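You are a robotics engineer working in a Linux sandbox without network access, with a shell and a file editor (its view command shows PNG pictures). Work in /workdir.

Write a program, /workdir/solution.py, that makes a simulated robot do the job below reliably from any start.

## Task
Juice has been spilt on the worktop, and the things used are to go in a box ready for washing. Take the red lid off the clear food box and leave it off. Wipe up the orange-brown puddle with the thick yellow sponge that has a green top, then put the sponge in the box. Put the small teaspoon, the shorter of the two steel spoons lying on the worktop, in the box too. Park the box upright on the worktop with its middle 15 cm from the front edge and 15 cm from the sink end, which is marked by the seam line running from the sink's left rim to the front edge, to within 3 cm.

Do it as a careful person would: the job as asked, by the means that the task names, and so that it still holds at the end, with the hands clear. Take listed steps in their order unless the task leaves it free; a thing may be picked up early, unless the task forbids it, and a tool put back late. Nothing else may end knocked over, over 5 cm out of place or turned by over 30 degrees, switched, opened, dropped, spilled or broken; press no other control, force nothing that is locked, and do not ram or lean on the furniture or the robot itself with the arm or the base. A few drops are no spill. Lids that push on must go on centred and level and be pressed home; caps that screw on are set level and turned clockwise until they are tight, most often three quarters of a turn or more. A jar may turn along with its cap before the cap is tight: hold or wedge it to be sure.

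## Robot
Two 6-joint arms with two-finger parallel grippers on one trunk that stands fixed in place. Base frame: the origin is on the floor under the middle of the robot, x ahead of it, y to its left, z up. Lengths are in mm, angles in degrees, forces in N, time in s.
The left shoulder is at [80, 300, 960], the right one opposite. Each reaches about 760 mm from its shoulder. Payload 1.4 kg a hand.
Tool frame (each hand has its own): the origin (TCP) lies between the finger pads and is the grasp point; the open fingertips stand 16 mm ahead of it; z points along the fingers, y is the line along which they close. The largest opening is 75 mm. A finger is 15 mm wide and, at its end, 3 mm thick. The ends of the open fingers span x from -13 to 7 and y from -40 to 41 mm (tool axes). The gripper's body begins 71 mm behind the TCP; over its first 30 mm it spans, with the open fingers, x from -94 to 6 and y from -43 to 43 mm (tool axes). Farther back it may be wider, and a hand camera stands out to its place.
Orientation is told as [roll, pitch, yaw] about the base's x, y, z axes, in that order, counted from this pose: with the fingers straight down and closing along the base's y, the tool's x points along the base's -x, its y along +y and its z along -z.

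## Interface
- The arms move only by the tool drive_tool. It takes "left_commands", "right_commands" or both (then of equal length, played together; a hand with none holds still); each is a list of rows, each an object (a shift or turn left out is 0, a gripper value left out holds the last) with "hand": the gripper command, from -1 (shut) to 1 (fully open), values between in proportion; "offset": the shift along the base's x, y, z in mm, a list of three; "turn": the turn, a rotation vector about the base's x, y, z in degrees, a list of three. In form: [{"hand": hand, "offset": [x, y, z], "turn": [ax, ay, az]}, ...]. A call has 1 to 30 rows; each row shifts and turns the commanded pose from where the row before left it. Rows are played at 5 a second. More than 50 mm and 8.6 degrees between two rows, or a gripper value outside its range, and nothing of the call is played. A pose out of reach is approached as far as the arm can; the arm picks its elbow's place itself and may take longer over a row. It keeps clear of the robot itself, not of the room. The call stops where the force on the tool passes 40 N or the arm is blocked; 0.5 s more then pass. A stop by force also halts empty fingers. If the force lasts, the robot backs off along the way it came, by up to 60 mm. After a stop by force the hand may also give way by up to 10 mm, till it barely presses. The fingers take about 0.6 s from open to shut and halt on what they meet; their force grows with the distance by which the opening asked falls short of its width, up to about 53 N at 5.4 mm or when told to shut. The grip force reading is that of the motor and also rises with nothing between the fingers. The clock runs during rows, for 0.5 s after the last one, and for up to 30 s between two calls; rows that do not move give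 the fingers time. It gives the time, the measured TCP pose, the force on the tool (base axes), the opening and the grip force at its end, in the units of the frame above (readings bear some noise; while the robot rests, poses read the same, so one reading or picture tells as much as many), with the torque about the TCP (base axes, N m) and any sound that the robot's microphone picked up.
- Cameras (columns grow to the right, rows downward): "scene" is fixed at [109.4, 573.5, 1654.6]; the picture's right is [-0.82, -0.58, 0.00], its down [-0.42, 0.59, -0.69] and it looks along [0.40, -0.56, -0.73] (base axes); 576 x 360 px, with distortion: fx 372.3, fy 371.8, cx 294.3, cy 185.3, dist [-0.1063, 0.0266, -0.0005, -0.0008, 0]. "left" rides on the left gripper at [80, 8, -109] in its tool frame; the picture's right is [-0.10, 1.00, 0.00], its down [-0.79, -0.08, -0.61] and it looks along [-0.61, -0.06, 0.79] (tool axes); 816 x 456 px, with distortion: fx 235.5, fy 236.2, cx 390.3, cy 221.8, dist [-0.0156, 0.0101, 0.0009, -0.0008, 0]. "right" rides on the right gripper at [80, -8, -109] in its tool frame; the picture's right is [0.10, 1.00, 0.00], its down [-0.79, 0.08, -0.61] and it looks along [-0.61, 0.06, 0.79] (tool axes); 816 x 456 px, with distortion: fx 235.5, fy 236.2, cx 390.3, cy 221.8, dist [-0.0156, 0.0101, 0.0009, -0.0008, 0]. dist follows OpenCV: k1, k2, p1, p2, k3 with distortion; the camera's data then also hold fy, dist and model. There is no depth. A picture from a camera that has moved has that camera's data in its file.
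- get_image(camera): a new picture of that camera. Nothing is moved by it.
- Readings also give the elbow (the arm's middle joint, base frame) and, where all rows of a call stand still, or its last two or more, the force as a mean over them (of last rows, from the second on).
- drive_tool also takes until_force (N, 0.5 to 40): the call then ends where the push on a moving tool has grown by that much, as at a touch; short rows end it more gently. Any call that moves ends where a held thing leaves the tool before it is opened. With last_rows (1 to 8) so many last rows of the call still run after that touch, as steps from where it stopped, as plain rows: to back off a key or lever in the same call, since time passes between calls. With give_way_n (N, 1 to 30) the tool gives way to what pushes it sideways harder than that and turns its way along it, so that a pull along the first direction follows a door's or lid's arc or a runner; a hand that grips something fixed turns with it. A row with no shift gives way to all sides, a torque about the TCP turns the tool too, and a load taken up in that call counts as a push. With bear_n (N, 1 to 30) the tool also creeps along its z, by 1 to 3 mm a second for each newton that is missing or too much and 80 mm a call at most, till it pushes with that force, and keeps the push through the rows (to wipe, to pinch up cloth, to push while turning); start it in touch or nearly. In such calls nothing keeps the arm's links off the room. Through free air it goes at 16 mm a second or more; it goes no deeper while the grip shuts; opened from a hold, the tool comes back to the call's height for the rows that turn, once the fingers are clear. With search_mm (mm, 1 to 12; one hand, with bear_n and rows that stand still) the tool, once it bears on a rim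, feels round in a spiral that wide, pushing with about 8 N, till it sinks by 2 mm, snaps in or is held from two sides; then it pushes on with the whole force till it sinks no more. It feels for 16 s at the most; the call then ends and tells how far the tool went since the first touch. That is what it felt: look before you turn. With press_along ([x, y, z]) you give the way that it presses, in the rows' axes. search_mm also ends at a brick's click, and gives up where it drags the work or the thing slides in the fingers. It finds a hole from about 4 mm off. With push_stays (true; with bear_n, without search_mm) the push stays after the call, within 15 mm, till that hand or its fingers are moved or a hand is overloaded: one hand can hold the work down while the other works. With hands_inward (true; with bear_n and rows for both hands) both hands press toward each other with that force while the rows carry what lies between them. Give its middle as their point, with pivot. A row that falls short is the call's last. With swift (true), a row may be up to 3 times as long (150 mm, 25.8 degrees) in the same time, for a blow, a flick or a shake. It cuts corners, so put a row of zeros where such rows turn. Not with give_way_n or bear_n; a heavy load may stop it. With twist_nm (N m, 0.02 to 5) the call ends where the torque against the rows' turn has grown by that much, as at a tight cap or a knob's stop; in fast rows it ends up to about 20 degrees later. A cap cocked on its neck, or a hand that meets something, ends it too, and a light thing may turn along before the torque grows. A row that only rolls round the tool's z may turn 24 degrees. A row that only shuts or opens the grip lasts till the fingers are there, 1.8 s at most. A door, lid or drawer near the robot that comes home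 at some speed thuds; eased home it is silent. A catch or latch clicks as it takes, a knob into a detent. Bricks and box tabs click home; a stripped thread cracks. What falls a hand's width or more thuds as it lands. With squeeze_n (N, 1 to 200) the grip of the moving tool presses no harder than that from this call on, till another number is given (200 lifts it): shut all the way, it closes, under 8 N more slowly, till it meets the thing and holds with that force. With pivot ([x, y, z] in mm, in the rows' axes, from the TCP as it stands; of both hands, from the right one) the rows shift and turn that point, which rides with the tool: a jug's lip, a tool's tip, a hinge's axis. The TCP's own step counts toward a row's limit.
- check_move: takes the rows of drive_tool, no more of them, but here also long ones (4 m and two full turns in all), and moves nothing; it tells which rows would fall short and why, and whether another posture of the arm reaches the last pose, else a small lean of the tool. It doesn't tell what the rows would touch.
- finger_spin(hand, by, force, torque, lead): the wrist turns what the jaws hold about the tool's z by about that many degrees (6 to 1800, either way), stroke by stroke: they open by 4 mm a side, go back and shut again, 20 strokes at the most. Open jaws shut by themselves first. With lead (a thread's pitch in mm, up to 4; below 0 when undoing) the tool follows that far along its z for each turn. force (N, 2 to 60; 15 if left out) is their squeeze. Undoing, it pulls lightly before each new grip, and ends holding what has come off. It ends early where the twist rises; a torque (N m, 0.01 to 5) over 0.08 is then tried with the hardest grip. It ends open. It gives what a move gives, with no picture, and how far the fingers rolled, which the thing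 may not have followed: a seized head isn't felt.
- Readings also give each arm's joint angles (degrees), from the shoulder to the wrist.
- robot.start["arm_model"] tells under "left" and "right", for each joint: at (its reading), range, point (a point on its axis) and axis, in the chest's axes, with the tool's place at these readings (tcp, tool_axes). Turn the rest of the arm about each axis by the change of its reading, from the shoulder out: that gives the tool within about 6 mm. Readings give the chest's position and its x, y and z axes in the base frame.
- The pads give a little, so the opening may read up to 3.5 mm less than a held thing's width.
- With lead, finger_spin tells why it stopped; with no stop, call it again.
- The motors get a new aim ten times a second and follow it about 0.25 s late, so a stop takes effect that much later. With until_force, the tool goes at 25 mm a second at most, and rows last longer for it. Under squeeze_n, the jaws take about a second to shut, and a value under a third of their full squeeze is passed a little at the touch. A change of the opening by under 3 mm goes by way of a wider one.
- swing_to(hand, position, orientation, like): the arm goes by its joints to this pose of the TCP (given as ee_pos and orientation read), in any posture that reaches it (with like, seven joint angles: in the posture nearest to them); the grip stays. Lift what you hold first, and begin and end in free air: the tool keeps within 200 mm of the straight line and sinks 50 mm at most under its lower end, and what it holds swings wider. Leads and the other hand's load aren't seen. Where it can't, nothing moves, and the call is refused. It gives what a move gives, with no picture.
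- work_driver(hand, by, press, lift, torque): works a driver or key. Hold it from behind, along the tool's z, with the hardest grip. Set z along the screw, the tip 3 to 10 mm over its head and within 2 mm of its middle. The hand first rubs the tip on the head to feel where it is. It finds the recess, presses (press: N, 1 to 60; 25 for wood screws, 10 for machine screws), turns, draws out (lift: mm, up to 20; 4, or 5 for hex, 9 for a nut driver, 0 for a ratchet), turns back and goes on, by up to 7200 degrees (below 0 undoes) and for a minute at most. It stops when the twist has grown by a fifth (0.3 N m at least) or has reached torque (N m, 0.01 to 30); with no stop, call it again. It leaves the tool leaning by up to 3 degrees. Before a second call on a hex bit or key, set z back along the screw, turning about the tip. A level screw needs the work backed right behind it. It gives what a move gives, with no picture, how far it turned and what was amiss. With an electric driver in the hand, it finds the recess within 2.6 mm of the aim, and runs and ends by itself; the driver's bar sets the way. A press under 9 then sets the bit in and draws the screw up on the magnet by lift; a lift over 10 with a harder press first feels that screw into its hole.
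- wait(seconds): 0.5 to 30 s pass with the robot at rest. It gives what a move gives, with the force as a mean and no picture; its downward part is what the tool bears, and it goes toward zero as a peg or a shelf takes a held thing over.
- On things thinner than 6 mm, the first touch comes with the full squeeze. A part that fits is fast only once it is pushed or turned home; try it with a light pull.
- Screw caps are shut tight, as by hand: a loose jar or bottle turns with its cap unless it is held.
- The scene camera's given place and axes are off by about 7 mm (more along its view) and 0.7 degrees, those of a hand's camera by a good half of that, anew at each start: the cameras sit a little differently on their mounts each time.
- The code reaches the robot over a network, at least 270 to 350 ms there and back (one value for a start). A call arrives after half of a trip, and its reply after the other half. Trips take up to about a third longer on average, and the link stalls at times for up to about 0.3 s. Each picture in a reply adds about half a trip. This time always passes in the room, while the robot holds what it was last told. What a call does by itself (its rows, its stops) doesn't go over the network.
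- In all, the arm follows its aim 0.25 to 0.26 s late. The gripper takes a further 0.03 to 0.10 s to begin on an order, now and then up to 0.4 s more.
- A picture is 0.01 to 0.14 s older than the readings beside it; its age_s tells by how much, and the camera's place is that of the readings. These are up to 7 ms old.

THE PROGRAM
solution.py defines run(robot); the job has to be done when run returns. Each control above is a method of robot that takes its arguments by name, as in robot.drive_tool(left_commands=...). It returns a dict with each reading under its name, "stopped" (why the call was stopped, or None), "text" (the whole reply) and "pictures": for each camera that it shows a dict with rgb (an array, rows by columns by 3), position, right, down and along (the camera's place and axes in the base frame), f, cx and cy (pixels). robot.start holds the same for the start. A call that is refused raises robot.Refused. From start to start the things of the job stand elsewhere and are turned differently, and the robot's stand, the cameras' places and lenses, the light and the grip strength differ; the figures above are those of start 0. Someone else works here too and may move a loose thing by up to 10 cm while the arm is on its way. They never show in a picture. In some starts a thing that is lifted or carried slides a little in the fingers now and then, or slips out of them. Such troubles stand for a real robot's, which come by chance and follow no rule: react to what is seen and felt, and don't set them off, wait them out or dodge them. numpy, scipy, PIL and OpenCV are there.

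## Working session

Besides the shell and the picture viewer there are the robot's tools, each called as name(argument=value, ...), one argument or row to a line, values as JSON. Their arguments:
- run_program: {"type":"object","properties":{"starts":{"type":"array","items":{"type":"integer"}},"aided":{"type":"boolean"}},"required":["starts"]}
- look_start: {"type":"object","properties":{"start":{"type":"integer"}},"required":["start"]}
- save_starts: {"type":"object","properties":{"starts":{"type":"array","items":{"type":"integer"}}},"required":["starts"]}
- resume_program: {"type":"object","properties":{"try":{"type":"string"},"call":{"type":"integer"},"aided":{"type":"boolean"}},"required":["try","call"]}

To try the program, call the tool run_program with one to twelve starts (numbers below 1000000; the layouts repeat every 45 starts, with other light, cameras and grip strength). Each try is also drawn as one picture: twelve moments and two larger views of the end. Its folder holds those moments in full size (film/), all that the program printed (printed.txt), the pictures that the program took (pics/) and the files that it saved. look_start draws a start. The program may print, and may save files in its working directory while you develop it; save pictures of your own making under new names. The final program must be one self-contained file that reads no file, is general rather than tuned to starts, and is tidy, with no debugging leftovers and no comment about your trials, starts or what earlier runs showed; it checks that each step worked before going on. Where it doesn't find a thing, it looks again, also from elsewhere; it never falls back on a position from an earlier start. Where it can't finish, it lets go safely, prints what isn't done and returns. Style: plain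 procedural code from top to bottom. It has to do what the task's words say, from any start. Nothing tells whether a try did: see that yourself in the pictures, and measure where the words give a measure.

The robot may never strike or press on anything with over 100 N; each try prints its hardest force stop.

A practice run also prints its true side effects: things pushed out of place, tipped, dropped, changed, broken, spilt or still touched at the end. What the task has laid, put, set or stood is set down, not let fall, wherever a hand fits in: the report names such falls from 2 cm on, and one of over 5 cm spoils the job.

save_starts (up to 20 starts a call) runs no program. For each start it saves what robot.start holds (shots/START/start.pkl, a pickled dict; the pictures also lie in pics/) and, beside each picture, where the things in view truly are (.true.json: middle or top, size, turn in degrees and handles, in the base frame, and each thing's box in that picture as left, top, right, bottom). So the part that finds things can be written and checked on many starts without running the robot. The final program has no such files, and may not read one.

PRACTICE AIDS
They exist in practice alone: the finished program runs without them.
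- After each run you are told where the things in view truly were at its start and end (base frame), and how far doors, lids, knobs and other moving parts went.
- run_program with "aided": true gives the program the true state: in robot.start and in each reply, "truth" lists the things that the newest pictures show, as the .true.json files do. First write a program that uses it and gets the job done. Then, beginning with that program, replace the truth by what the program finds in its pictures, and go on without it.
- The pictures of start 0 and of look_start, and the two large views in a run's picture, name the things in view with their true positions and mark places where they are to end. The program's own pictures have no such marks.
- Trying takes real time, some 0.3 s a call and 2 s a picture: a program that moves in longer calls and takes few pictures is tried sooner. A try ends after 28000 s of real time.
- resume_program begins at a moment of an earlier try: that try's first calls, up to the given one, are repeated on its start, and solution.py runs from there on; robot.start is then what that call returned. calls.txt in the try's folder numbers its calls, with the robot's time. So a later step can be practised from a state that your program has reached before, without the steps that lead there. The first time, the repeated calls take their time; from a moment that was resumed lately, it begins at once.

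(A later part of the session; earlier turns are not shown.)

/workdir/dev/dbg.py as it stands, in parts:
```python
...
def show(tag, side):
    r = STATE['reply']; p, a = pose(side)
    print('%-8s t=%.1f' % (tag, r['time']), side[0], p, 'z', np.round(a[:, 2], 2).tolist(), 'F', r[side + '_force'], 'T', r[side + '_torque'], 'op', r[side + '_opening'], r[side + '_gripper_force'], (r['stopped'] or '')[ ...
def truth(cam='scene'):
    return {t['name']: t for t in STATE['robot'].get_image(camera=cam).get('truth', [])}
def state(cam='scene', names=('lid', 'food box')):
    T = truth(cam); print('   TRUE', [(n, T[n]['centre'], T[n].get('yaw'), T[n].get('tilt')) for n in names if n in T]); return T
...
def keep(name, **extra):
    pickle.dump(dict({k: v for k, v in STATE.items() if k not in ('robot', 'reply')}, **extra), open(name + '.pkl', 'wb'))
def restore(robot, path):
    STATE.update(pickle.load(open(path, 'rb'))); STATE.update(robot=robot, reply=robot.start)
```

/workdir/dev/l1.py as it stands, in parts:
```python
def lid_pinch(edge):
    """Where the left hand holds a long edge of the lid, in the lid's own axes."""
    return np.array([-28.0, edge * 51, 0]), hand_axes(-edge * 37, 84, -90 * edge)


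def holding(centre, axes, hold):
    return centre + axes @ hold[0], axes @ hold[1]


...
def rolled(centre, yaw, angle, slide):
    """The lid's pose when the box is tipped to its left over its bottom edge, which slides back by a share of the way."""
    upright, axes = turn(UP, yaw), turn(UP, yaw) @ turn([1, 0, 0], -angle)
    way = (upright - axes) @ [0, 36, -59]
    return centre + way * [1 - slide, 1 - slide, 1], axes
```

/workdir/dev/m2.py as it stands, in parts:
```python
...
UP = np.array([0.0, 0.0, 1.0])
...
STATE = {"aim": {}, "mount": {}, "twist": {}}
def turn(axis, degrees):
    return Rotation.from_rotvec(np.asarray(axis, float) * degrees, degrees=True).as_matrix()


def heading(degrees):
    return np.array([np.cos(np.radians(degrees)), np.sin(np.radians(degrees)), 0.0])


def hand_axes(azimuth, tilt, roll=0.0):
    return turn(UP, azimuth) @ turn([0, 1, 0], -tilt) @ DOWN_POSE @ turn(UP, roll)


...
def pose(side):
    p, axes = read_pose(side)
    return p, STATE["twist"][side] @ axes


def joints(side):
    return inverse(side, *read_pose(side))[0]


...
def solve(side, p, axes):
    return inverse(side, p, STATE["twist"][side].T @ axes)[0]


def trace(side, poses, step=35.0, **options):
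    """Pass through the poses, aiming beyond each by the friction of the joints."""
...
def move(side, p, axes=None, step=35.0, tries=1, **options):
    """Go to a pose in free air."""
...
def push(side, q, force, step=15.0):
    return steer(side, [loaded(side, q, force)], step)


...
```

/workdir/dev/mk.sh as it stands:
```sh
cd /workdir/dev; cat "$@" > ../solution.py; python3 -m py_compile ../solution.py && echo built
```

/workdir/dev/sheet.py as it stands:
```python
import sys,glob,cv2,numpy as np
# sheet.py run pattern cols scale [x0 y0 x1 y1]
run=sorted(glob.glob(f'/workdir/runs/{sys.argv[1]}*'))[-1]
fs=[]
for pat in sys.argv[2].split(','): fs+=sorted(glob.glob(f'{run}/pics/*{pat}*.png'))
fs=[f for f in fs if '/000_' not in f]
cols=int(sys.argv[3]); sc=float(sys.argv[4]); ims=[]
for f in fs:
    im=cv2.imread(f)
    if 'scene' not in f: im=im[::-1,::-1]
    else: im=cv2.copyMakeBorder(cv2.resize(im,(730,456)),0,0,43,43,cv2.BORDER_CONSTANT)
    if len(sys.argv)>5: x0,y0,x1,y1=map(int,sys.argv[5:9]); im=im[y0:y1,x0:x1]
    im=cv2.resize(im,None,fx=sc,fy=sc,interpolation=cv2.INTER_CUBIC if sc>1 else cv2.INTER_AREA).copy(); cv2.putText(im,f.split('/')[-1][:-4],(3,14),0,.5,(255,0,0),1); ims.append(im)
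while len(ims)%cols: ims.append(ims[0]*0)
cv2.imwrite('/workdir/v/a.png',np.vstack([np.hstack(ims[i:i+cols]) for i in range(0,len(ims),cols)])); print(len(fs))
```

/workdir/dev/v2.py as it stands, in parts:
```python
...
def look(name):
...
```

run_program(
  starts=[0],
  aided=true,
)

```text
start 0: the program ran to its end; ended at 60 s after 49 calls; force stops 0; side effects: food box tipped; food box is still touched; food box/cap is still touched; sponge was laid on the spill, not wiped over it; picture: runs/032_start0/film.png
truly, at the start (base frame, mm): food box middle [620.0, 50.0, 930.0], turned 0.0 degrees; sponge middle [670.0, -160.0, 916.0]; teaspoon middle [616.0, 291.0, 907.0], turned 78.0 degrees; worktop top [760.0, 520.0, 900.0], turned -90.0 degrees; scouring pad middle [530.0, 400.0, 905.0]; top kitchen drawer middle [622.0, 85.0, 777.0], slid to 0.0 (shut 0.0, open 475.0); lid middle [620.0, 50.0, 959.0], turned 0.0 degrees; mug middle [510.0, 684.0, 954.0], turned -90.0 degrees
truly, at the end (base frame, mm): food box middle [516.0, 62.0, 944.0], turned -33.0 degrees; sponge middle [670.0, -160.0, 916.0]; teaspoon middle [616.0, 291.0, 907.0], turned 78.0 degrees; worktop top [760.0, 520.0, 900.0], turned -90.0 degrees; lid middle [531.0, 86.0, 951.0], turned -33.0 degrees; top kitchen drawer middle [622.0, 85.0, 777.0], slid to 0.0 (shut 0.0, open 475.0); scouring pad middle [530.0, 400.0, 905.0]; dish brush middle [875.0, 0.0, 920.0], turned 82.0 degrees; second kitchen drawer middle [622.0, 85.0, 634.0], slid to 0.0 (shut 0.0, open 475.0)
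truly, parts that move: top kitchen drawer slides from 0 (shut) to 475 (open) mm: 0 at the start, 0 to 0 on the way, 0 at the end; second kitchen drawer slides from 0 (shut) to 475 (open) mm: 0 at the start, 0 to 0 on the way, 0 at the end
 1.0, 0), ('food box', [620.0, 48.0, 930.0], 1.0, 0)]
grip     t=17.2 l [584.3  97.8 974.8] z [0.79, -0.61, -0.09] F [-1.6, 0.9, 1.9] T [-0.03, -0.06, -0.02] op 15.9 52.6  []
   TRUE [('lid', [621.0, 44.0, 962.0], 2.0, 2), ('food box', [620.0, 45.0, 933.0], 2.0, 2)]
slid     t=20.3 l [506.9 105.8 974.4] z [0.36, -0.93, -0.1] F [0.0, -0.7, -2.4] T [-0.23, -0.1, 0.11] op 15.7 53.0  []
   TRUE [('lid', [512.0, 44.0, 963.0], -29.0, 4), ('food box', [511.0, 46.0, 934.0], -29.0, 4)]
   TRUE [('lid', [510.0, 45.0, 959.0], -29.0, 0), ('food box', [510.0, 45.0, 930.0], -29.0, 0)]
[507.4  39.1 963.6] -28.41197069320907 1.0 [-65.6  22.2  95.2  22.   60.6  44.7]
[507.8  44.2 966.5] -29.04850638340571 0.9552238805970149 [-62.3  35.5 108.3 -35.7  68.9  71.4]
[508.5  45.5 967.4] -27.826984930752886 0.9470588235294117 [-59.   35.3 111.8 -41.5  65.9  74.4]
   TRUE [('lid', [511.0, 47.0, 959.0], -30.0, 0), ('food box', [511.0, 47.0, 930.0], -30.0, 0)]
grip     t=42.1 l [459.8  13.4 972.6] z [0.98, 0.16, -0.09] F [1.2, -1.5, -0.9] T [0.14, -0.17, -0.04] op 15.9 53.2  []
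   TRUE [('lid', [513.0, 49.0, 963.0], -30.0, 3), ('food box', [512.0, 49.0, 934.0], -30.0, 3)]
rolled   t=45.1 l [ 480.6   46.4 1013.7] z [0.89, -0.01, -0.45] F [-0.4, -1.1, -2.3] T [0.0, -0.22, 0.03] op 15.7 52.5  []
   TRUE [('lid', [525.0, 74.0, 969.0], -31.0, 41), ('food box', [515.0, 57.0, 947.0], -31.0, 41)]
rolled   t=48.6 l [ 502.9   87.5 1013.2] z [0.74, -0.33, -0.59] F [1.9, -1.0, 0.6] T [0.28, 0.03, 0.02] op 15.6 53.2  []
   TRUE [('lid', [532.0, 87.0, 951.0], -32.0, 77), ('food box', [517.0, 62.0, 944.0], -32.0, 77)]
rolled   t=50.8 l [ 501.3   85.8 1013.4] z [0.73, -0.33, -0.59] F [2.5, -1.4, 2.4] T [0.23, 0.11, 0.05] op 15.6 53.0  []
   TRUE [('lid', [532.0, 86.0, 951.0], -33.0, 77), ('food box', [517.0, 62.0, 944.0], -33.0, 77)]
above    t=55.1 r [ 481.4  -13.2 1067.6] z [0.29, 0.69, -0.67] F [-10.3, -3.4, -5.9] T [0.03, -0.09, 0.05] op 0.0 39.1  []
[533.8  85.9 950. ] -31.14250951945839 [0.5 0.8 0.3] 0.9577464788732394
above    t=57.0 r [ 502.5   32.1 1024.3] z [0.29, 0.69, -0.67] F [-8.6, -3.1, -2.4] T [-0.02, 0.05, 0.03] op 0.0 39.2  []
[533.1  85.1 950.1] -31.91744822888908 [0.5 0.8 0.3] 0.8939393939393939
above    t=58.7 r [ 504.    35.8 1003.8] z [0.28, 0.69, -0.67] F [5.6, 2.2, 1.6] T [-0.03, 0.08, 0.0] op 0.0 39.5  []
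[532.1  84.4 950.6] -32.49546582585063 [0.5 0.8 0.2] 0.9302325581395349
   TRUE [('lid', [531.0, 86.0, 951.0], -33.0, 77), ('food box', [516.0, 62.0, 944.0], -33.0, 77)]
```

```bash
cd /workdir/dev; cat ../runs/032_start0/printed.txt; tail -1 ../runs/032_start0/calls.txt; ls ../runs/032_start0/pics | grep png | tr '\n' ' '; python3 sheet.py 032 04*left,05*left,right 3 0.65
```

```text
[617.5  48.1 970.1] -0.4625023354659824 0.9924242424242424 [ -0.4  18.2 105.3  -3.2 -33.1 -72.5]
[609.   46.  969.1] -1.2166302622489584 0.920863309352518 [ -3.1  33.3 117.3 -55.7 -35.8 -85.5]
[611.1  47.  969.4] -0.6275393952518179 0.9281045751633987 [ -5.9  35.1 117.6 -58.5 -32.6 -85.7]
   TRUE [('lid', [620.0, 48.0, 959.0], 1.0, 0), ('food box', [620.0, 48.0, 930.0], 1.0, 0)]
grip     t=17.2 l [584.3  97.8 974.8] z [0.79, -0.61, -0.09] F [-1.6, 0.9, 1.9] T [-0.03, -0.06, -0.02] op 15.9 52.6  []
   TRUE [('lid', [621.0, 44.0, 962.0], 2.0, 2), ('food box', [620.0, 45.0, 933.0], 2.0, 2)]
slid     t=20.3 l [506.9 105.8 974.4] z [0.36, -0.93, -0.1] F [0.0, -0.7, -2.4] T [-0.23, -0.1, 0.11] op 15.7 53.0  []
   TRUE [('lid', [512.0, 44.0, 963.0], -29.0, 4), ('food box', [511.0, 46.0, 934.0], -29.0, 4)]
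   TRUE [('lid', [510.0, 45.0, 959.0], -29.0, 0), ('food box', [510.0, 45.0, 930.0], -29.0, 0)]
[507.4  39.1 963.6] -28.41197069320907 1.0 [-65.6  22.2  95.2  22.   60.6  44.7]
[507.8  44.2 966.5] -29.04850638340571 0.9552238805970149 [-62.3  35.5 108.3 -35.7  68.9  71.4]
[508.5  45.5 967.4] -27.826984930752886 0.9470588235294117 [-59.   35.3 111.8 -41.5  65.9  74.4]
   TRUE [('lid', [511.0, 47.0, 959.0], -30.0, 0), ('food box', [511.0, 47.0, 930.0], -30.0, 0)]
grip     t=42.1 l [459.8  13.4 972.6] z [0.98, 0.16, -0.09] F [1.2, -1.5, -0.9] T [0.14, -0.17, -0.04] op 15.9 53.2  []
   TRUE [('lid', [513.0, 49.0, 963.0], -30.0, 3), ('food box', [512.0, 49.0, 934.0], -30.0, 3)]
rolled   t=45.1 l [ 480.6   46.4 1013.7] z [0.89, -0.01, -0.45] F [-0.4, -1.1, -2.3] T [0.0, -0.22, 0.03] op 15.7 52.5  []
   TRUE [('lid', [525.0, 74.0, 969.0], -31.0, 41), ('food box', [515.0, 57.0, 947.0], -31.0, 41)]
rolled   t=48.6 l [ 502.9   87.5 1013.2] z [0.74, -0.33, -0.59] F [1.9, -1.0, 0.6] T [0.28, 0.03, 0.02] op 15.6 53.2  []
   TRUE [('lid', [532.0, 87.0, 951.0], -32.0, 77), ('food box', [517.0, 62.0, 944.0], -32.0, 77)]
rolled   t=50.8 l [ 501.3   85.8 1013.4] z [0.73, -0.33, -0.59] F [2.5, -1.4, 2.4] T [0.23, 0.11, 0.05] op 15.6 53.0  []
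   TRUE [('lid', [532.0, 86.0, 951.0], -33.0, 77), ('food box', [517.0, 62.0, 944.0], -33.0, 77)]
above    t=55.1 r [ 481.4  -13.2 1067.6] z [0.29, 0.69, -0.67] F [-10.3, -3.4, -5.9] T [0.03, -0.09, 0.05] op 0.0 39.1  []
[533.8  85.9 950. ] -31.14250951945839 [0.5 0.8 0.3] 0.9577464788732394
above    t=57.0 r [ 502.5   32.1 1024.3] z [0.29, 0.69, -0.67] F [-8.6, -3.1, -2.4] T [-0.02, 0.05, 0.03] op 0.0 39.2  []
[533.1  85.1 950.1] -31.91744822888908 [0.5 0.8 0.3] 0.8939393939393939
above    t=58.7 r [ 504.    35.8 1003.8] z [0.28, 0.69, -0.67] F [5.6, 2.2, 1.6] T [-0.03, 0.08, 0.0] op 0.0 39.5  []
[532.1  84.4 950.6] -32.49546582585063 [0.5 0.8 0.2] 0.9302325581395349
   TRUE [('lid', [531.0, 86.0, 951.0], -33.0, 77), ('food box', [516.0, 62.0, 944.0], -33.0, 77)]
49 59.6 s get_image
000_left.png 000_right.png 000_scene.png 005_left.png 007_left.png 010_left.png 014_scene.png 016_scene.png 018_scene.png 022_scene.png 026_left.png 028_left.png 031_left.png 035_scene.png 037_scene.png 039_left.png 040_scene.png 042_left.png 043_scene.png 045_left.png 046_scene.png 048_right.png 051_right.png 053_right.png 054_scene.png 6
```

View /workdir/v/a.png

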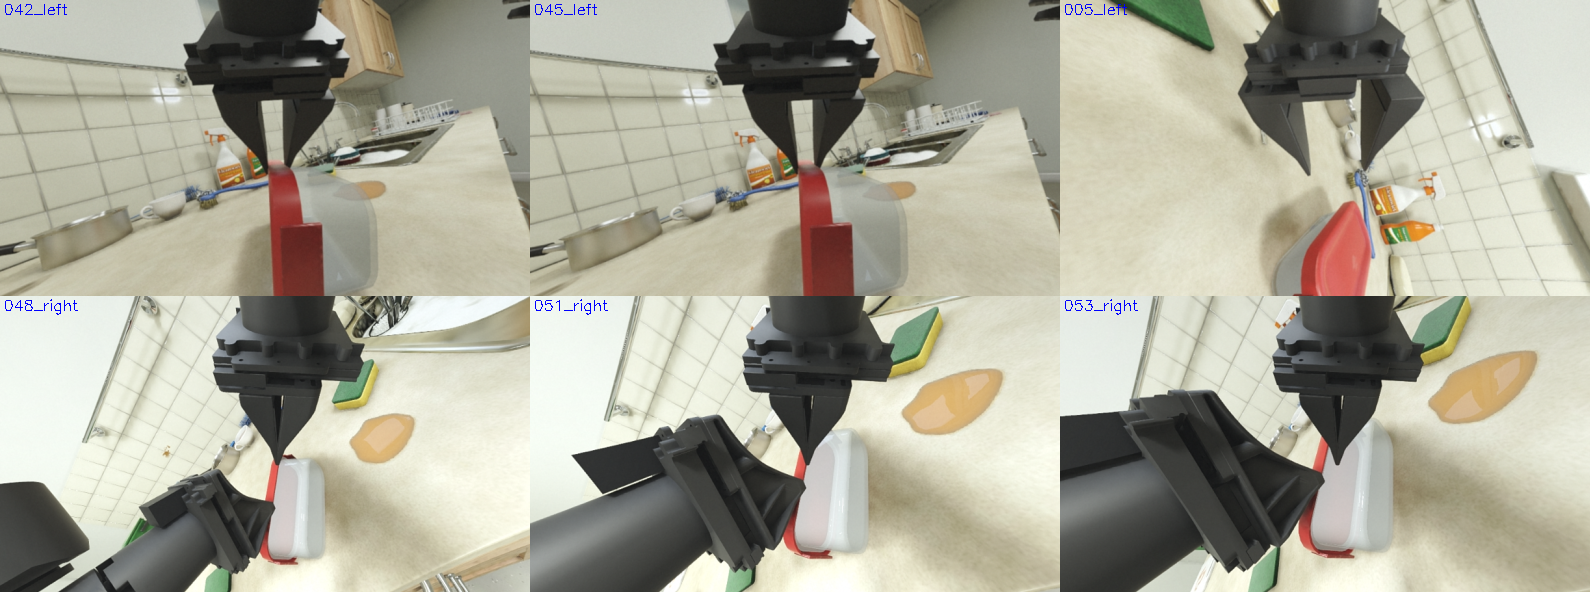

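```bash
cd /workdir/dev; cat > e.py <<'EOF'


def run(robot):
    restore(robot,'/workdir/runs/032_start0/s.pkl')
    lid,yaw,c,B,R=[STATE[k] for k in ('lid','yaw','c','B','R')]
    spot=c+B@[0,-40,-38]-15*R[:,2]
    qr=solve('right',spot,R); ql=joints('left'); n=heading(yaw+90)
    for f in (8,24):
        push('right',qr,[0,0,-f]); show('press','right'); state()
    look('right')
    p,A=pose('left')
    ql2=solve('left',p,turn(heading(yaw),-12)@A)
    for f in (0,2,4,6,8,10):
        push('left',ql2,n*f); show('pull%d'%f,'left'); popped='pop' in STATE['reply']['text']; show('','right'); state()
        if popped: break
    look('left')
    push('left',ql,n*0); show('relax','left'); state()
    push('right',qr,[0,0,3]); show('unload','right'); state()
    move('right',spot-n*60+UP*60,R); state(); look('right'); look('left')
    keep('s')
    for angles in ((68,60,50,40),(30,20,10,0)):
        trace('left',[holding(*rolled(lid,yaw,a,0.5),lid_pinch(-1)) for a in angles],step=10); show('rolled','left'); look('left'); state()
    for z in (8,16,30):
        move('left',*holding(lid+UP*z,turn(UP,yaw),lid_pinch(-1)),step=6); show('lift','left'); look('left'); state()
EOF
sh mk.sh m2.py v2.py l1.py dbg.py e.py
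```

```text
built
```

resume_program(
  try="runs/032_start0",
  call=49,
  aided=true,
)

```text
start 0: the program ran to its end; ended at 98 s after 41 calls; force stops 0; side effects: food box is still touched; food box/cap is still touched; sponge was laid on the spill, not wiped over it; picture: runs/033_start0/film.png
truly, at the start (base frame, mm): food box middle [620.0, 50.0, 930.0], turned 0.0 degrees; sponge middle [670.0, -160.0, 916.0]; teaspoon middle [616.0, 291.0, 907.0], turned 78.0 degrees; worktop top [760.0, 520.0, 900.0], turned -90.0 degrees; scouring pad middle [530.0, 400.0, 905.0]; top kitchen drawer middle [622.0, 85.0, 777.0], slid to 0.0 (shut 0.0, open 475.0); lid middle [620.0, 50.0, 959.0], turned 0.0 degrees; mug middle [510.0, 684.0, 954.0], turned -90.0 degrees
truly, at the end (base frame, mm): food box middle [516.0, 60.0, 947.0], turned -31.0 degrees; sponge middle [670.0, -160.0, 916.0]; teaspoon middle [616.0, 291.0, 907.0], turned 78.0 degrees; worktop top [760.0, 520.0, 900.0], turned -90.0 degrees; lid middle [525.0, 71.0, 973.0], turned -31.0 degrees; top kitchen drawer middle [622.0, 85.0, 777.0], slid to 0.0 (shut 0.0, open 475.0); scouring pad middle [530.0, 400.0, 905.0]; second kitchen drawer middle [622.0, 85.0, 634.0], slid to 0.0 (shut 0.0, open 475.0); dish brush middle [875.0, 0.0, 920.0], turned 82.0 degrees
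truly, parts that move: top kitchen drawer slides from 0 (shut) to 475 (open) mm: 0 at the start, 0 to 0 on the way, 0 at the end; second kitchen drawer slides from 0 (shut) to 475 (open) mm: 0 at the start, 0 to 0 on the way, 0 at the end
8.5 990.9] z [0.3, 0.71, -0.64] F [0.7, 0.5, 1.4] T [0.19, -0.09, -0.02] op 0.0 39.3  []
   TRUE [('lid', [536.0, 100.0, 950.0], -31.0, 85), ('food box', [521.0, 75.0, 947.0], -31.0, 85)]
pull8    t=74.3 l [ 521.5  130.8 1013.4] z [0.75, -0.27, -0.6] F [-4.4, 2.6, -0.4] T [-0.05, -0.02, -0.02] op 15.6 53.0  []
         t=74.3 r [500.9  35.1 986.1] z [0.29, 0.69, -0.66] F [0.3, -0.2, 1.5] T [0.08, -0.01, -0.04] op 0.0 39.1  []
   TRUE [('lid', [548.0, 128.0, 950.0], -26.0, 82), ('food box', [535.0, 102.0, 946.0], -26.0, 82)]
pull10   t=76.0 l [ 525.6  142.  1013. ] z [0.76, -0.24, -0.6] F [-2.9, 1.1, 1.4] T [-0.06, 0.16, -0.02] op 15.6 52.7  []
         t=76.0 r [500.7  35.  985.7] z [0.29, 0.69, -0.66] F [-0.3, 0.3, 0.0] T [0.11, 0.0, 0.05] op 0.0 39.0  []
   TRUE [('lid', [552.0, 142.0, 950.0], -24.0, 81), ('food box', [541.0, 115.0, 945.0], -24.0, 81)]
relax    t=79.0 l [ 506.3   93.2 1013.6] z [0.73, -0.32, -0.6] F [2.7, -0.3, 1.8] T [-0.02, -0.01, 0.01] op 15.6 52.5  []
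   TRUE [('lid', [535.0, 96.0, 950.0], -32.0, 76), ('food box', [520.0, 72.0, 943.0], -32.0, 76)]
unload   t=80.8 r [500.4  34.9 989.6] z [0.29, 0.69, -0.66] F [6.2, 1.6, -0.4] T [0.02, 0.01, 0.04] op 0.0 39.5  []
   TRUE [('lid', [535.0, 96.0, 950.0], -32.0, 76), ('food box', [520.0, 72.0, 943.0], -32.0, 76)]
   TRUE [('lid', [535.0, 96.0, 950.0], -32.0, 76), ('food box', [520.0, 72.0, 943.0], -32.0, 76)]
rolled   t=87.3 l [ 481.2   43.1 1013.6] z [0.9, -0.03, -0.44] F [0.0, 0.2, 3.3] T [-0.11, 0.02, -0.12] op 15.6 53.2  []
   TRUE [('lid', [527.0, 69.0, 970.0], -32.0, 41), ('food box', [516.0, 53.0, 948.0], -32.0, 41)]
rolled   t=89.9 l [ 476.    36.3 1007.4] z [0.93, 0.05, -0.36] F [0.0, 1.2, 2.2] T [-0.12, -0.07, -0.03] op 15.6 53.2  []
   TRUE [('lid', [525.0, 69.0, 971.0], -30.0, 31), ('food box', [516.0, 57.0, 947.0], -30.0, 31)]
lift     t=92.3 l [ 475.9   36.7 1008.1] z [0.93, 0.05, -0.36] F [-2.4, 4.6, -1.5] T [-0.17, -0.17, -0.02] op 15.6 52.8  []
   TRUE [('lid', [524.0, 70.0, 972.0], -30.0, 31), ('food box', [516.0, 58.0, 947.0], -30.0, 31)]
lift     t=94.6 l [ 476.    37.4 1008.2] z [0.93, 0.06, -0.36] F [-0.7, 3.3, 0.7] T [-0.16, -0.02, 0.0] op 15.6 52.9  []
   TRUE [('lid', [525.0, 71.0, 973.0], -31.0, 30), ('food box', [516.0, 60.0, 948.0], -31.0, 30)]
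lift     t=96.8 l [ 476.    37.4 1008.1] z [0.93, 0.06, -0.36] F [-0.2, 3.0, 1.3] T [-0.19, -0.02, -0.03] op 15.6 52.9  []
   TRUE [('lid', [525.0, 71.0, 973.0], -31.0, 30), ('food box', [516.0, 60.0, 947.0], -31.0, 30)]
```

```bash
cd /workdir/dev; cat ../runs/033_start0/printed.txt | head -16; tail -1 ../runs/033_start0/calls.txt; python3 sheet.py 033 left,right 3 0.65
```

```text
press    t=61.7 r [501.6  33.7 986.2] z [0.28, 0.68, -0.68] F [2.1, -0.3, 8.7] T [-0.03, -0.11, -0.08] op 0.0 39.0  []
   TRUE [('lid', [531.0, 88.0, 950.0], -33.0, 77), ('food box', [516.0, 64.0, 944.0], -33.0, 77)]
press    t=65.2 r [501.   36.4 986.9] z [0.28, 0.7, -0.65] F [-1.0, 0.1, 1.0] T [0.09, -0.07, 0.06] op 0.0 38.7 stopped in row 8 (right hand): the arm was blocked (hand on something  []
   TRUE [('lid', [531.0, 89.0, 949.0], -33.0, 76), ('food box', [516.0, 66.0, 942.0], -33.0, 76)]
pull0    t=67.6 l [ 507.7   99.6 1013.4] z [0.7, -0.38, -0.6] F [-4.1, 1.9, -1.2] T [0.46, 0.01, -0.07] op 15.6 53.2  []
         t=67.6 r [504.1  39.2 991.4] z [0.3, 0.71, -0.63] F [0.3, 0.5, 0.1] T [0.04, -0.06, 0.01] op 0.0 39.1  []
   TRUE [('lid', [533.0, 94.0, 950.0], -33.0, 84), ('food box', [518.0, 69.0, 947.0], -33.0, 84)]
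pull2    t=69.2 l [ 508.5  101.5 1013.6] z [0.71, -0.38, -0.6] F [0.1, -1.8, 1.4] T [0.33, 0.17, -0.03] op 15.6 52.8  []
         t=69.2 r [504.3  39.2 991.5] z [0.3, 0.71, -0.63] F [0.4, 0.4, 0.5] T [0.1, -0.14, 0.01] op 0.0 38.8  []
   TRUE [('lid', [533.0, 94.0, 950.0], -32.0, 84), ('food box', [518.0, 70.0, 947.0], -32.0, 84)]
pull4    t=70.8 l [ 509.4  103.4 1013.6] z [0.71, -0.37, -0.6] F [-2.0, -1.2, 0.0] T [0.22, 0.16, -0.08] op 15.6 53.3  []
         t=70.8 r [504.4  39.1 991.7] z [0.3, 0.71, -0.63] F [0.0, 0.6, 0.6] T [0.07, -0.08, 0.03] op 0.0 39.1  []
   TRUE [('lid', [534.0, 95.0, 950.0], -32.0, 85), ('food box', [518.0, 70.0, 947.0], -32.0, 84)]
pull6    t=72.7 l [ 511.5  108.5 1013.3] z [0.72, -0.36, -0.6] F [-6.0, 0.7, -1.3] T [-0.05, 0.16, -0.09] op 15.6 53.0  []
         t=72.7 r [504.3  38.5 990.9] z [0.3, 0.71, -0.64] F [0.7, 0.5, 1.4] T [0.19, -0.09, -0.02] op 0.0 39.3  []
   TRUE [('lid', [536.0, 100.0, 950.0], -31.0, 85), ('food box', [521.0, 75.0, 947.0], -31.0, 85)]
90 97.6 s get_image
9
```

View /workdir/v/a.png

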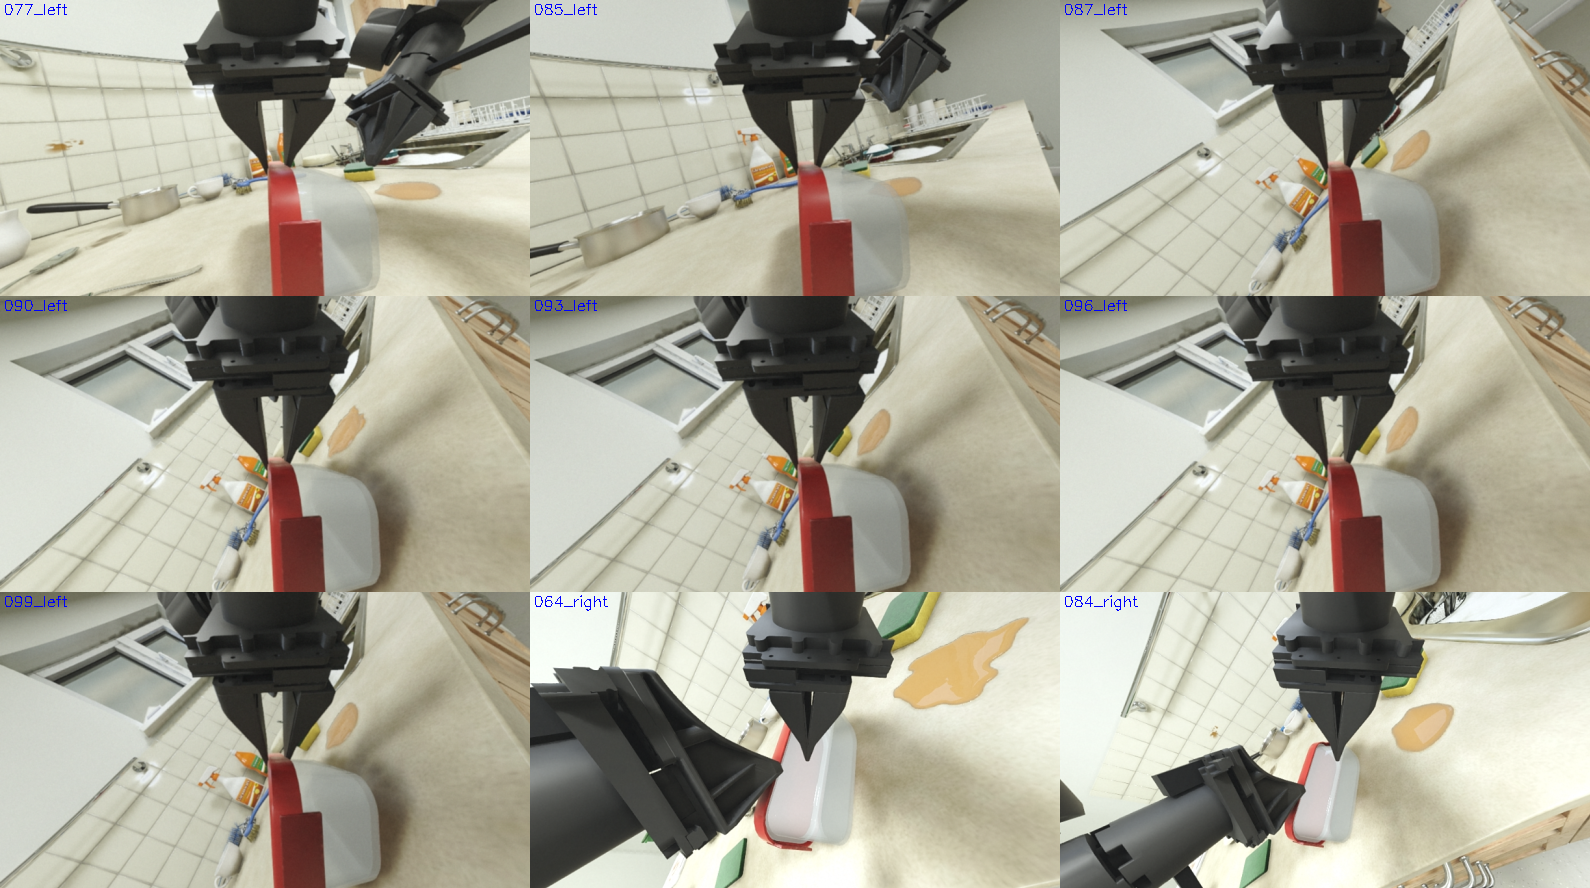

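```bash
cd /workdir/dev; python3 - <<'EOF'
s=open('dbg.py').read()
s=s.replace("(r['stopped'] or '')[:70], [l[:100] for l in r['text'].split('\\n') if 'sound' in l or 'hear' in l])","[l[:330] for l in r['text'].split('\\n') if l.strip() and not l.startswith(('left_','right_','time','chest'))])")
open('dbg.py','w').write(s)
s=open('e.py').read()
s=s.replace("for f in (8,24):","for f in (8,14,20,25):").replace("move('right',spot-n*60+UP*60,R); state();","move('right',spot-n*60+UP*60,R); move('right',[lid[0]-60,-330,1080],hand_axes(30,40,0)); state();")
open('e.py','w').write(s)
EOF
sh mk.sh m2.py v2.py l1.py dbg.py e.py
```

```text
built
```

resume_program(
  try="runs/032_start0",
  call=49,
  aided=true,
)

```text
start 0: the program ran to its end; ended at 108 s after 46 calls; force stops 0; side effects: food box is still touched; food box/cap is still touched; sponge was laid on the spill, not wiped over it; picture: runs/034_start0/film.png
truly, at the start (base frame, mm): food box middle [620.0, 50.0, 930.0], turned 0.0 degrees; sponge middle [670.0, -160.0, 916.0]; teaspoon middle [616.0, 291.0, 907.0], turned 78.0 degrees; worktop top [760.0, 520.0, 900.0], turned -90.0 degrees; scouring pad middle [530.0, 400.0, 905.0]; top kitchen drawer middle [622.0, 85.0, 777.0], slid to 0.0 (shut 0.0, open 475.0); lid middle [620.0, 50.0, 959.0], turned 0.0 degrees; mug middle [510.0, 684.0, 954.0], turned -90.0 degrees
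truly, at the end (base frame, mm): food box middle [510.0, 54.0, 948.0], turned -29.0 degrees; sponge middle [670.0, -160.0, 916.0]; teaspoon middle [616.0, 291.0, 907.0], turned 78.0 degrees; worktop top [760.0, 520.0, 900.0], turned -90.0 degrees; lid middle [513.0, 53.0, 976.0], turned -29.0 degrees; top kitchen drawer middle [622.0, 85.0, 777.0], slid to 0.0 (shut 0.0, open 475.0); second kitchen drawer middle [622.0, 85.0, 634.0], slid to 0.0 (shut 0.0, open 475.0); scouring pad middle [530.0, 400.0, 905.0]; dish brush middle [875.0, 0.0, 920.0], turned 82.0 degrees
truly, parts that move: top kitchen drawer slides from 0 (shut) to 475 (open) mm: 0 at the start, 0 to 0 on the way, 0 at the end; second kitchen drawer slides from 0 (shut) to 475 (open) mm: 0 at the start, 0 to 0 on the way, 0 at the end
far: 2']
         t=80.9 r [500.7  35.1 984.6] z [0.28, 0.68, -0.68] F [0.4, -0.4, 1.9] T [0.11, -0.02, 0.01] op 0.0 39.4 ["left joints allow a turn about the tool's z of: [110.0, -130.0]", 'stops so far: 2']
   TRUE [('lid', [553.0, 142.0, 950.0], -24.0, 81), ('food box', [541.0, 116.0, 945.0], -24.0, 81)]
relax    t=83.8 l [ 507.9   93.1 1012.7] z [0.74, -0.31, -0.6] F [5.3, -0.9, 1.8] T [0.01, 0.09, -0.04] op 15.6 52.6 ["left joints allow a turn about the tool's z of: [100.0, -130.0]", 'stops so far: 2']
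   TRUE [('lid', [538.0, 96.0, 950.0], -32.0, 76), ('food box', [523.0, 72.0, 943.0], -32.0, 76)]
unload   t=85.7 r [501.3  33.8 985.9] z [0.28, 0.68, -0.68] F [5.1, 1.8, -0.8] T [0.0, 0.07, -0.06] op 0.0 39.9 ["right joints allow a turn about the tool's z of: [60.0, -180.0]", 'stops so far: 2']
   TRUE [('lid', [538.0, 96.0, 950.0], -32.0, 76), ('food box', [523.0, 72.0, 943.0], -32.0, 76)]
   TRUE [('lid', [538.0, 96.0, 950.0], -32.0, 76), ('food box', [523.0, 72.0, 943.0], -32.0, 76)]
rolled   t=95.1 l [ 482.7   44.8 1013.5] z [0.9, -0.03, -0.44] F [-0.6, -0.1, 3.0] T [-0.17, -0.02, -0.1] op 15.6 53.3 ["left joints allow a turn about the tool's z of: [80.0, -150.0]", 'stops so far: 2']
   TRUE [('lid', [529.0, 71.0, 969.0], -32.0, 41), ('food box', [518.0, 56.0, 947.0], -32.0, 41)]
rolled   t=99.3 l [464.4  16.  971.4] z [0.99, 0.16, -0.07] F [-1.3, 2.8, 5.0] T [0.03, -0.17, -0.14] op 15.6 53.5 ["left joints allow a turn about the tool's z of: [30.0, -200.0]", 'stops so far: 2']
   TRUE [('lid', [520.0, 54.0, 963.0], -29.0, 3), ('food box', [519.0, 54.0, 934.0], -29.0, 3)]
lift     t=102.0 l [464.8  15.9 975.8] z [0.98, 0.16, -0.08] F [0.9, 0.1, -2.2] T [-0.04, -0.11, -0.06] op 15.6 53.0 ["left joints allow a turn about the tool's z of: [30.0, -200.0]", 'stops so far: 2']
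   TRUE [('lid', [519.0, 54.0, 965.0], -29.0, 5), ('food box', [517.0, 55.0, 936.0], -29.0, 5)]
lift     t=104.4 l [460.   15.5 978.5] z [0.98, 0.16, -0.11] F [1.1, 0.8, -2.8] T [-0.05, -0.08, -0.07] op 15.6 53.1 ["left joints allow a turn about the tool's z of: [40.0, -190.0]", 'stops so far: 2']
   TRUE [('lid', [514.0, 55.0, 967.0], -28.0, 6), ('food box', [511.0, 55.0, 938.0], -28.0, 6)]
lift     t=107.0 l [459.   13.9 988.7] z [0.98, 0.16, -0.12] F [0.9, 0.4, -6.5] T [-0.04, 0.0, 0.06] op 15.6 53.0 ["left joints allow a turn about the tool's z of: [40.0, -190.0]", 'stops so far: 2']
   TRUE [('lid', [513.0, 53.0, 976.0], -29.0, 7), ('food box', [510.0, 54.0, 948.0], -29.0, 7)]
```

```bash
cd /workdir/dev; cat ../runs/034_start0/printed.txt | head -20; tail -1 ../runs/034_start0/calls.txt; python3 sheet.py 034 left,right 3 0.65
```

```text
press    t=61.7 r [501.6  33.7 986.2] z [0.28, 0.68, -0.68] F [2.1, -0.3, 8.7] T [-0.03, -0.11, -0.08] op 0.0 39.0 ["right joints allow a turn about the tool's z of: [60.0, -180.0]"]
   TRUE [('lid', [531.0, 88.0, 950.0], -33.0, 77), ('food box', [516.0, 64.0, 944.0], -33.0, 77)]
press    t=63.7 r [500.6  33.9 982.7] z [0.29, 0.68, -0.67] F [3.3, 1.0, 13.5] T [0.0, -0.21, -0.1] op 0.0 38.7 ["right joints allow a turn about the tool's z of: [60.0, -180.0]"]
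   TRUE [('lid', [531.0, 89.0, 949.0], -33.0, 76), ('food box', [515.0, 65.0, 942.0], -33.0, 76)]
press    t=66.2 r [501.3  36.7 988.6] z [0.28, 0.7, -0.66] F [0.5, -0.9, 0.8] T [0.13, -0.01, -0.02] op 0.0 39.5 ["right joints allow a turn about the tool's z of: [60.0, -180.0]", 'stops so far: 1', 'stopped in row 3 (right hand): the arm was blocked (hand on something outside); the commanded pose is now the measured one']
   TRUE [('lid', [531.0, 90.0, 949.0], -33.0, 76), ('food box', [516.0, 66.0, 942.0], -33.0, 76)]
press    t=70.5 r [501.4  37.  986.7] z [0.28, 0.7, -0.66] F [-4.1, -1.3, 0.5] T [0.11, -0.12, 0.07] op 0.0 39.5 ["right joints allow a turn about the tool's z of: [60.0, -180.0]", 'stops so far: 2', 'stopped in row 12 (right hand): the arm was blocked (hand on something outside); the commanded pose is now the measured one']
   TRUE [('lid', [531.0, 90.0, 949.0], -33.0, 76), ('food box', [516.0, 66.0, 942.0], -33.0, 76)]
pull0    t=72.9 l [ 508.2   99.9 1013.4] z [0.7, -0.38, -0.6] F [2.5, -1.2, 1.4] T [0.59, 0.02, -0.05] op 15.6 52.9 ["left joints allow a turn about the tool's z of: [110.0, -120.0]", 'stops so far: 2']
         t=72.9 r [504.2  39.7 991.2] z [0.29, 0.71, -0.64] F [-1.2, -0.6, 2.2] T [0.07, -0.04, 0.02] op 0.0 39.2 ["left joints allow a turn about the tool's z of: [110.0, -120.0]", 'stops so far: 2']
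   TRUE [('lid', [533.0, 94.0, 949.0], -33.0, 84), ('food box', [518.0, 69.0, 946.0], -33.0, 83)]
pull2    t=74.5 l [ 508.8  101.  1013.1] z [0.7, -0.38, -0.61] F [-7.0, 2.2, -2.2] T [0.33, -0.01, -0.19] op 15.6 52.5 ["left joints allow a turn about the tool's z of: [110.0, -130.0]", 'stops so far: 2']
         t=74.5 r [504.3  39.7 991.3] z [0.29, 0.71, -0.64] F [-1.6, -0.4, 2.3] T [0.07, -0.01, 0.03] op 0.0 39.6 ["left joints allow a turn about the tool's z of: [110.0, -130.0]", 'stops so far: 2']
   TRUE [('lid', [533.0, 94.0, 949.0], -33.0, 84), ('food box', [518.0, 69.0, 946.0], -33.0, 84)]
pull4    t=76.1 l [ 509.7  103.1 1013.4] z [0.71, -0.37, -0.6] F [-3.7, -2.7, -2.0] T [0.21, -0.03, 0.0] op 15.6 53.3 ["left joints allow a turn about the tool's z of: [110.0, -130.0]", 'stops so far: 2']
         t=76.1 r [504.5  39.7 991.4] z [0.29, 0.71, -0.64] F [-2.8, 0.5, 2.1] T [0.01, -0.05, 0.0] op 0.0 39.3 ["left joints allow a turn about the tool's z of: [110.0, -130.0]", 'stops so far: 2']
   TRUE [('lid', [534.0, 95.0, 949.0], -32.0, 84), ('food box', [518.0, 70.0, 946.0], -32.0, 84)]
pull6    t=77.7 l [ 517.8  122.  1013.6] z [0.73, -0.32, -0.6] F [0.9, 0.0, 1.7] T [-0.1, 0.03, -0.12] op 15.6 52.5 ["left joints allow a turn about the tool's z of: [110.0, -130.0]", 'stops so far: 2']
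         t=77.7 r [501.6  36.1 986.1] z [0.28, 0.69, -0.67] F [-1.3, -0.4, 1.6] T [0.13, -0.01, 0.05] op 0.0 38.7 ["left joints allow a turn about the tool's z of: [110.0, -130.0]", 'stops so far: 2']
   TRUE [('lid', [543.0, 117.0, 949.0], -28.0, 83), ('food box', [529.0, 91.0, 946.0], -28.0, 83)]
95 107.9 s get_image
9
```

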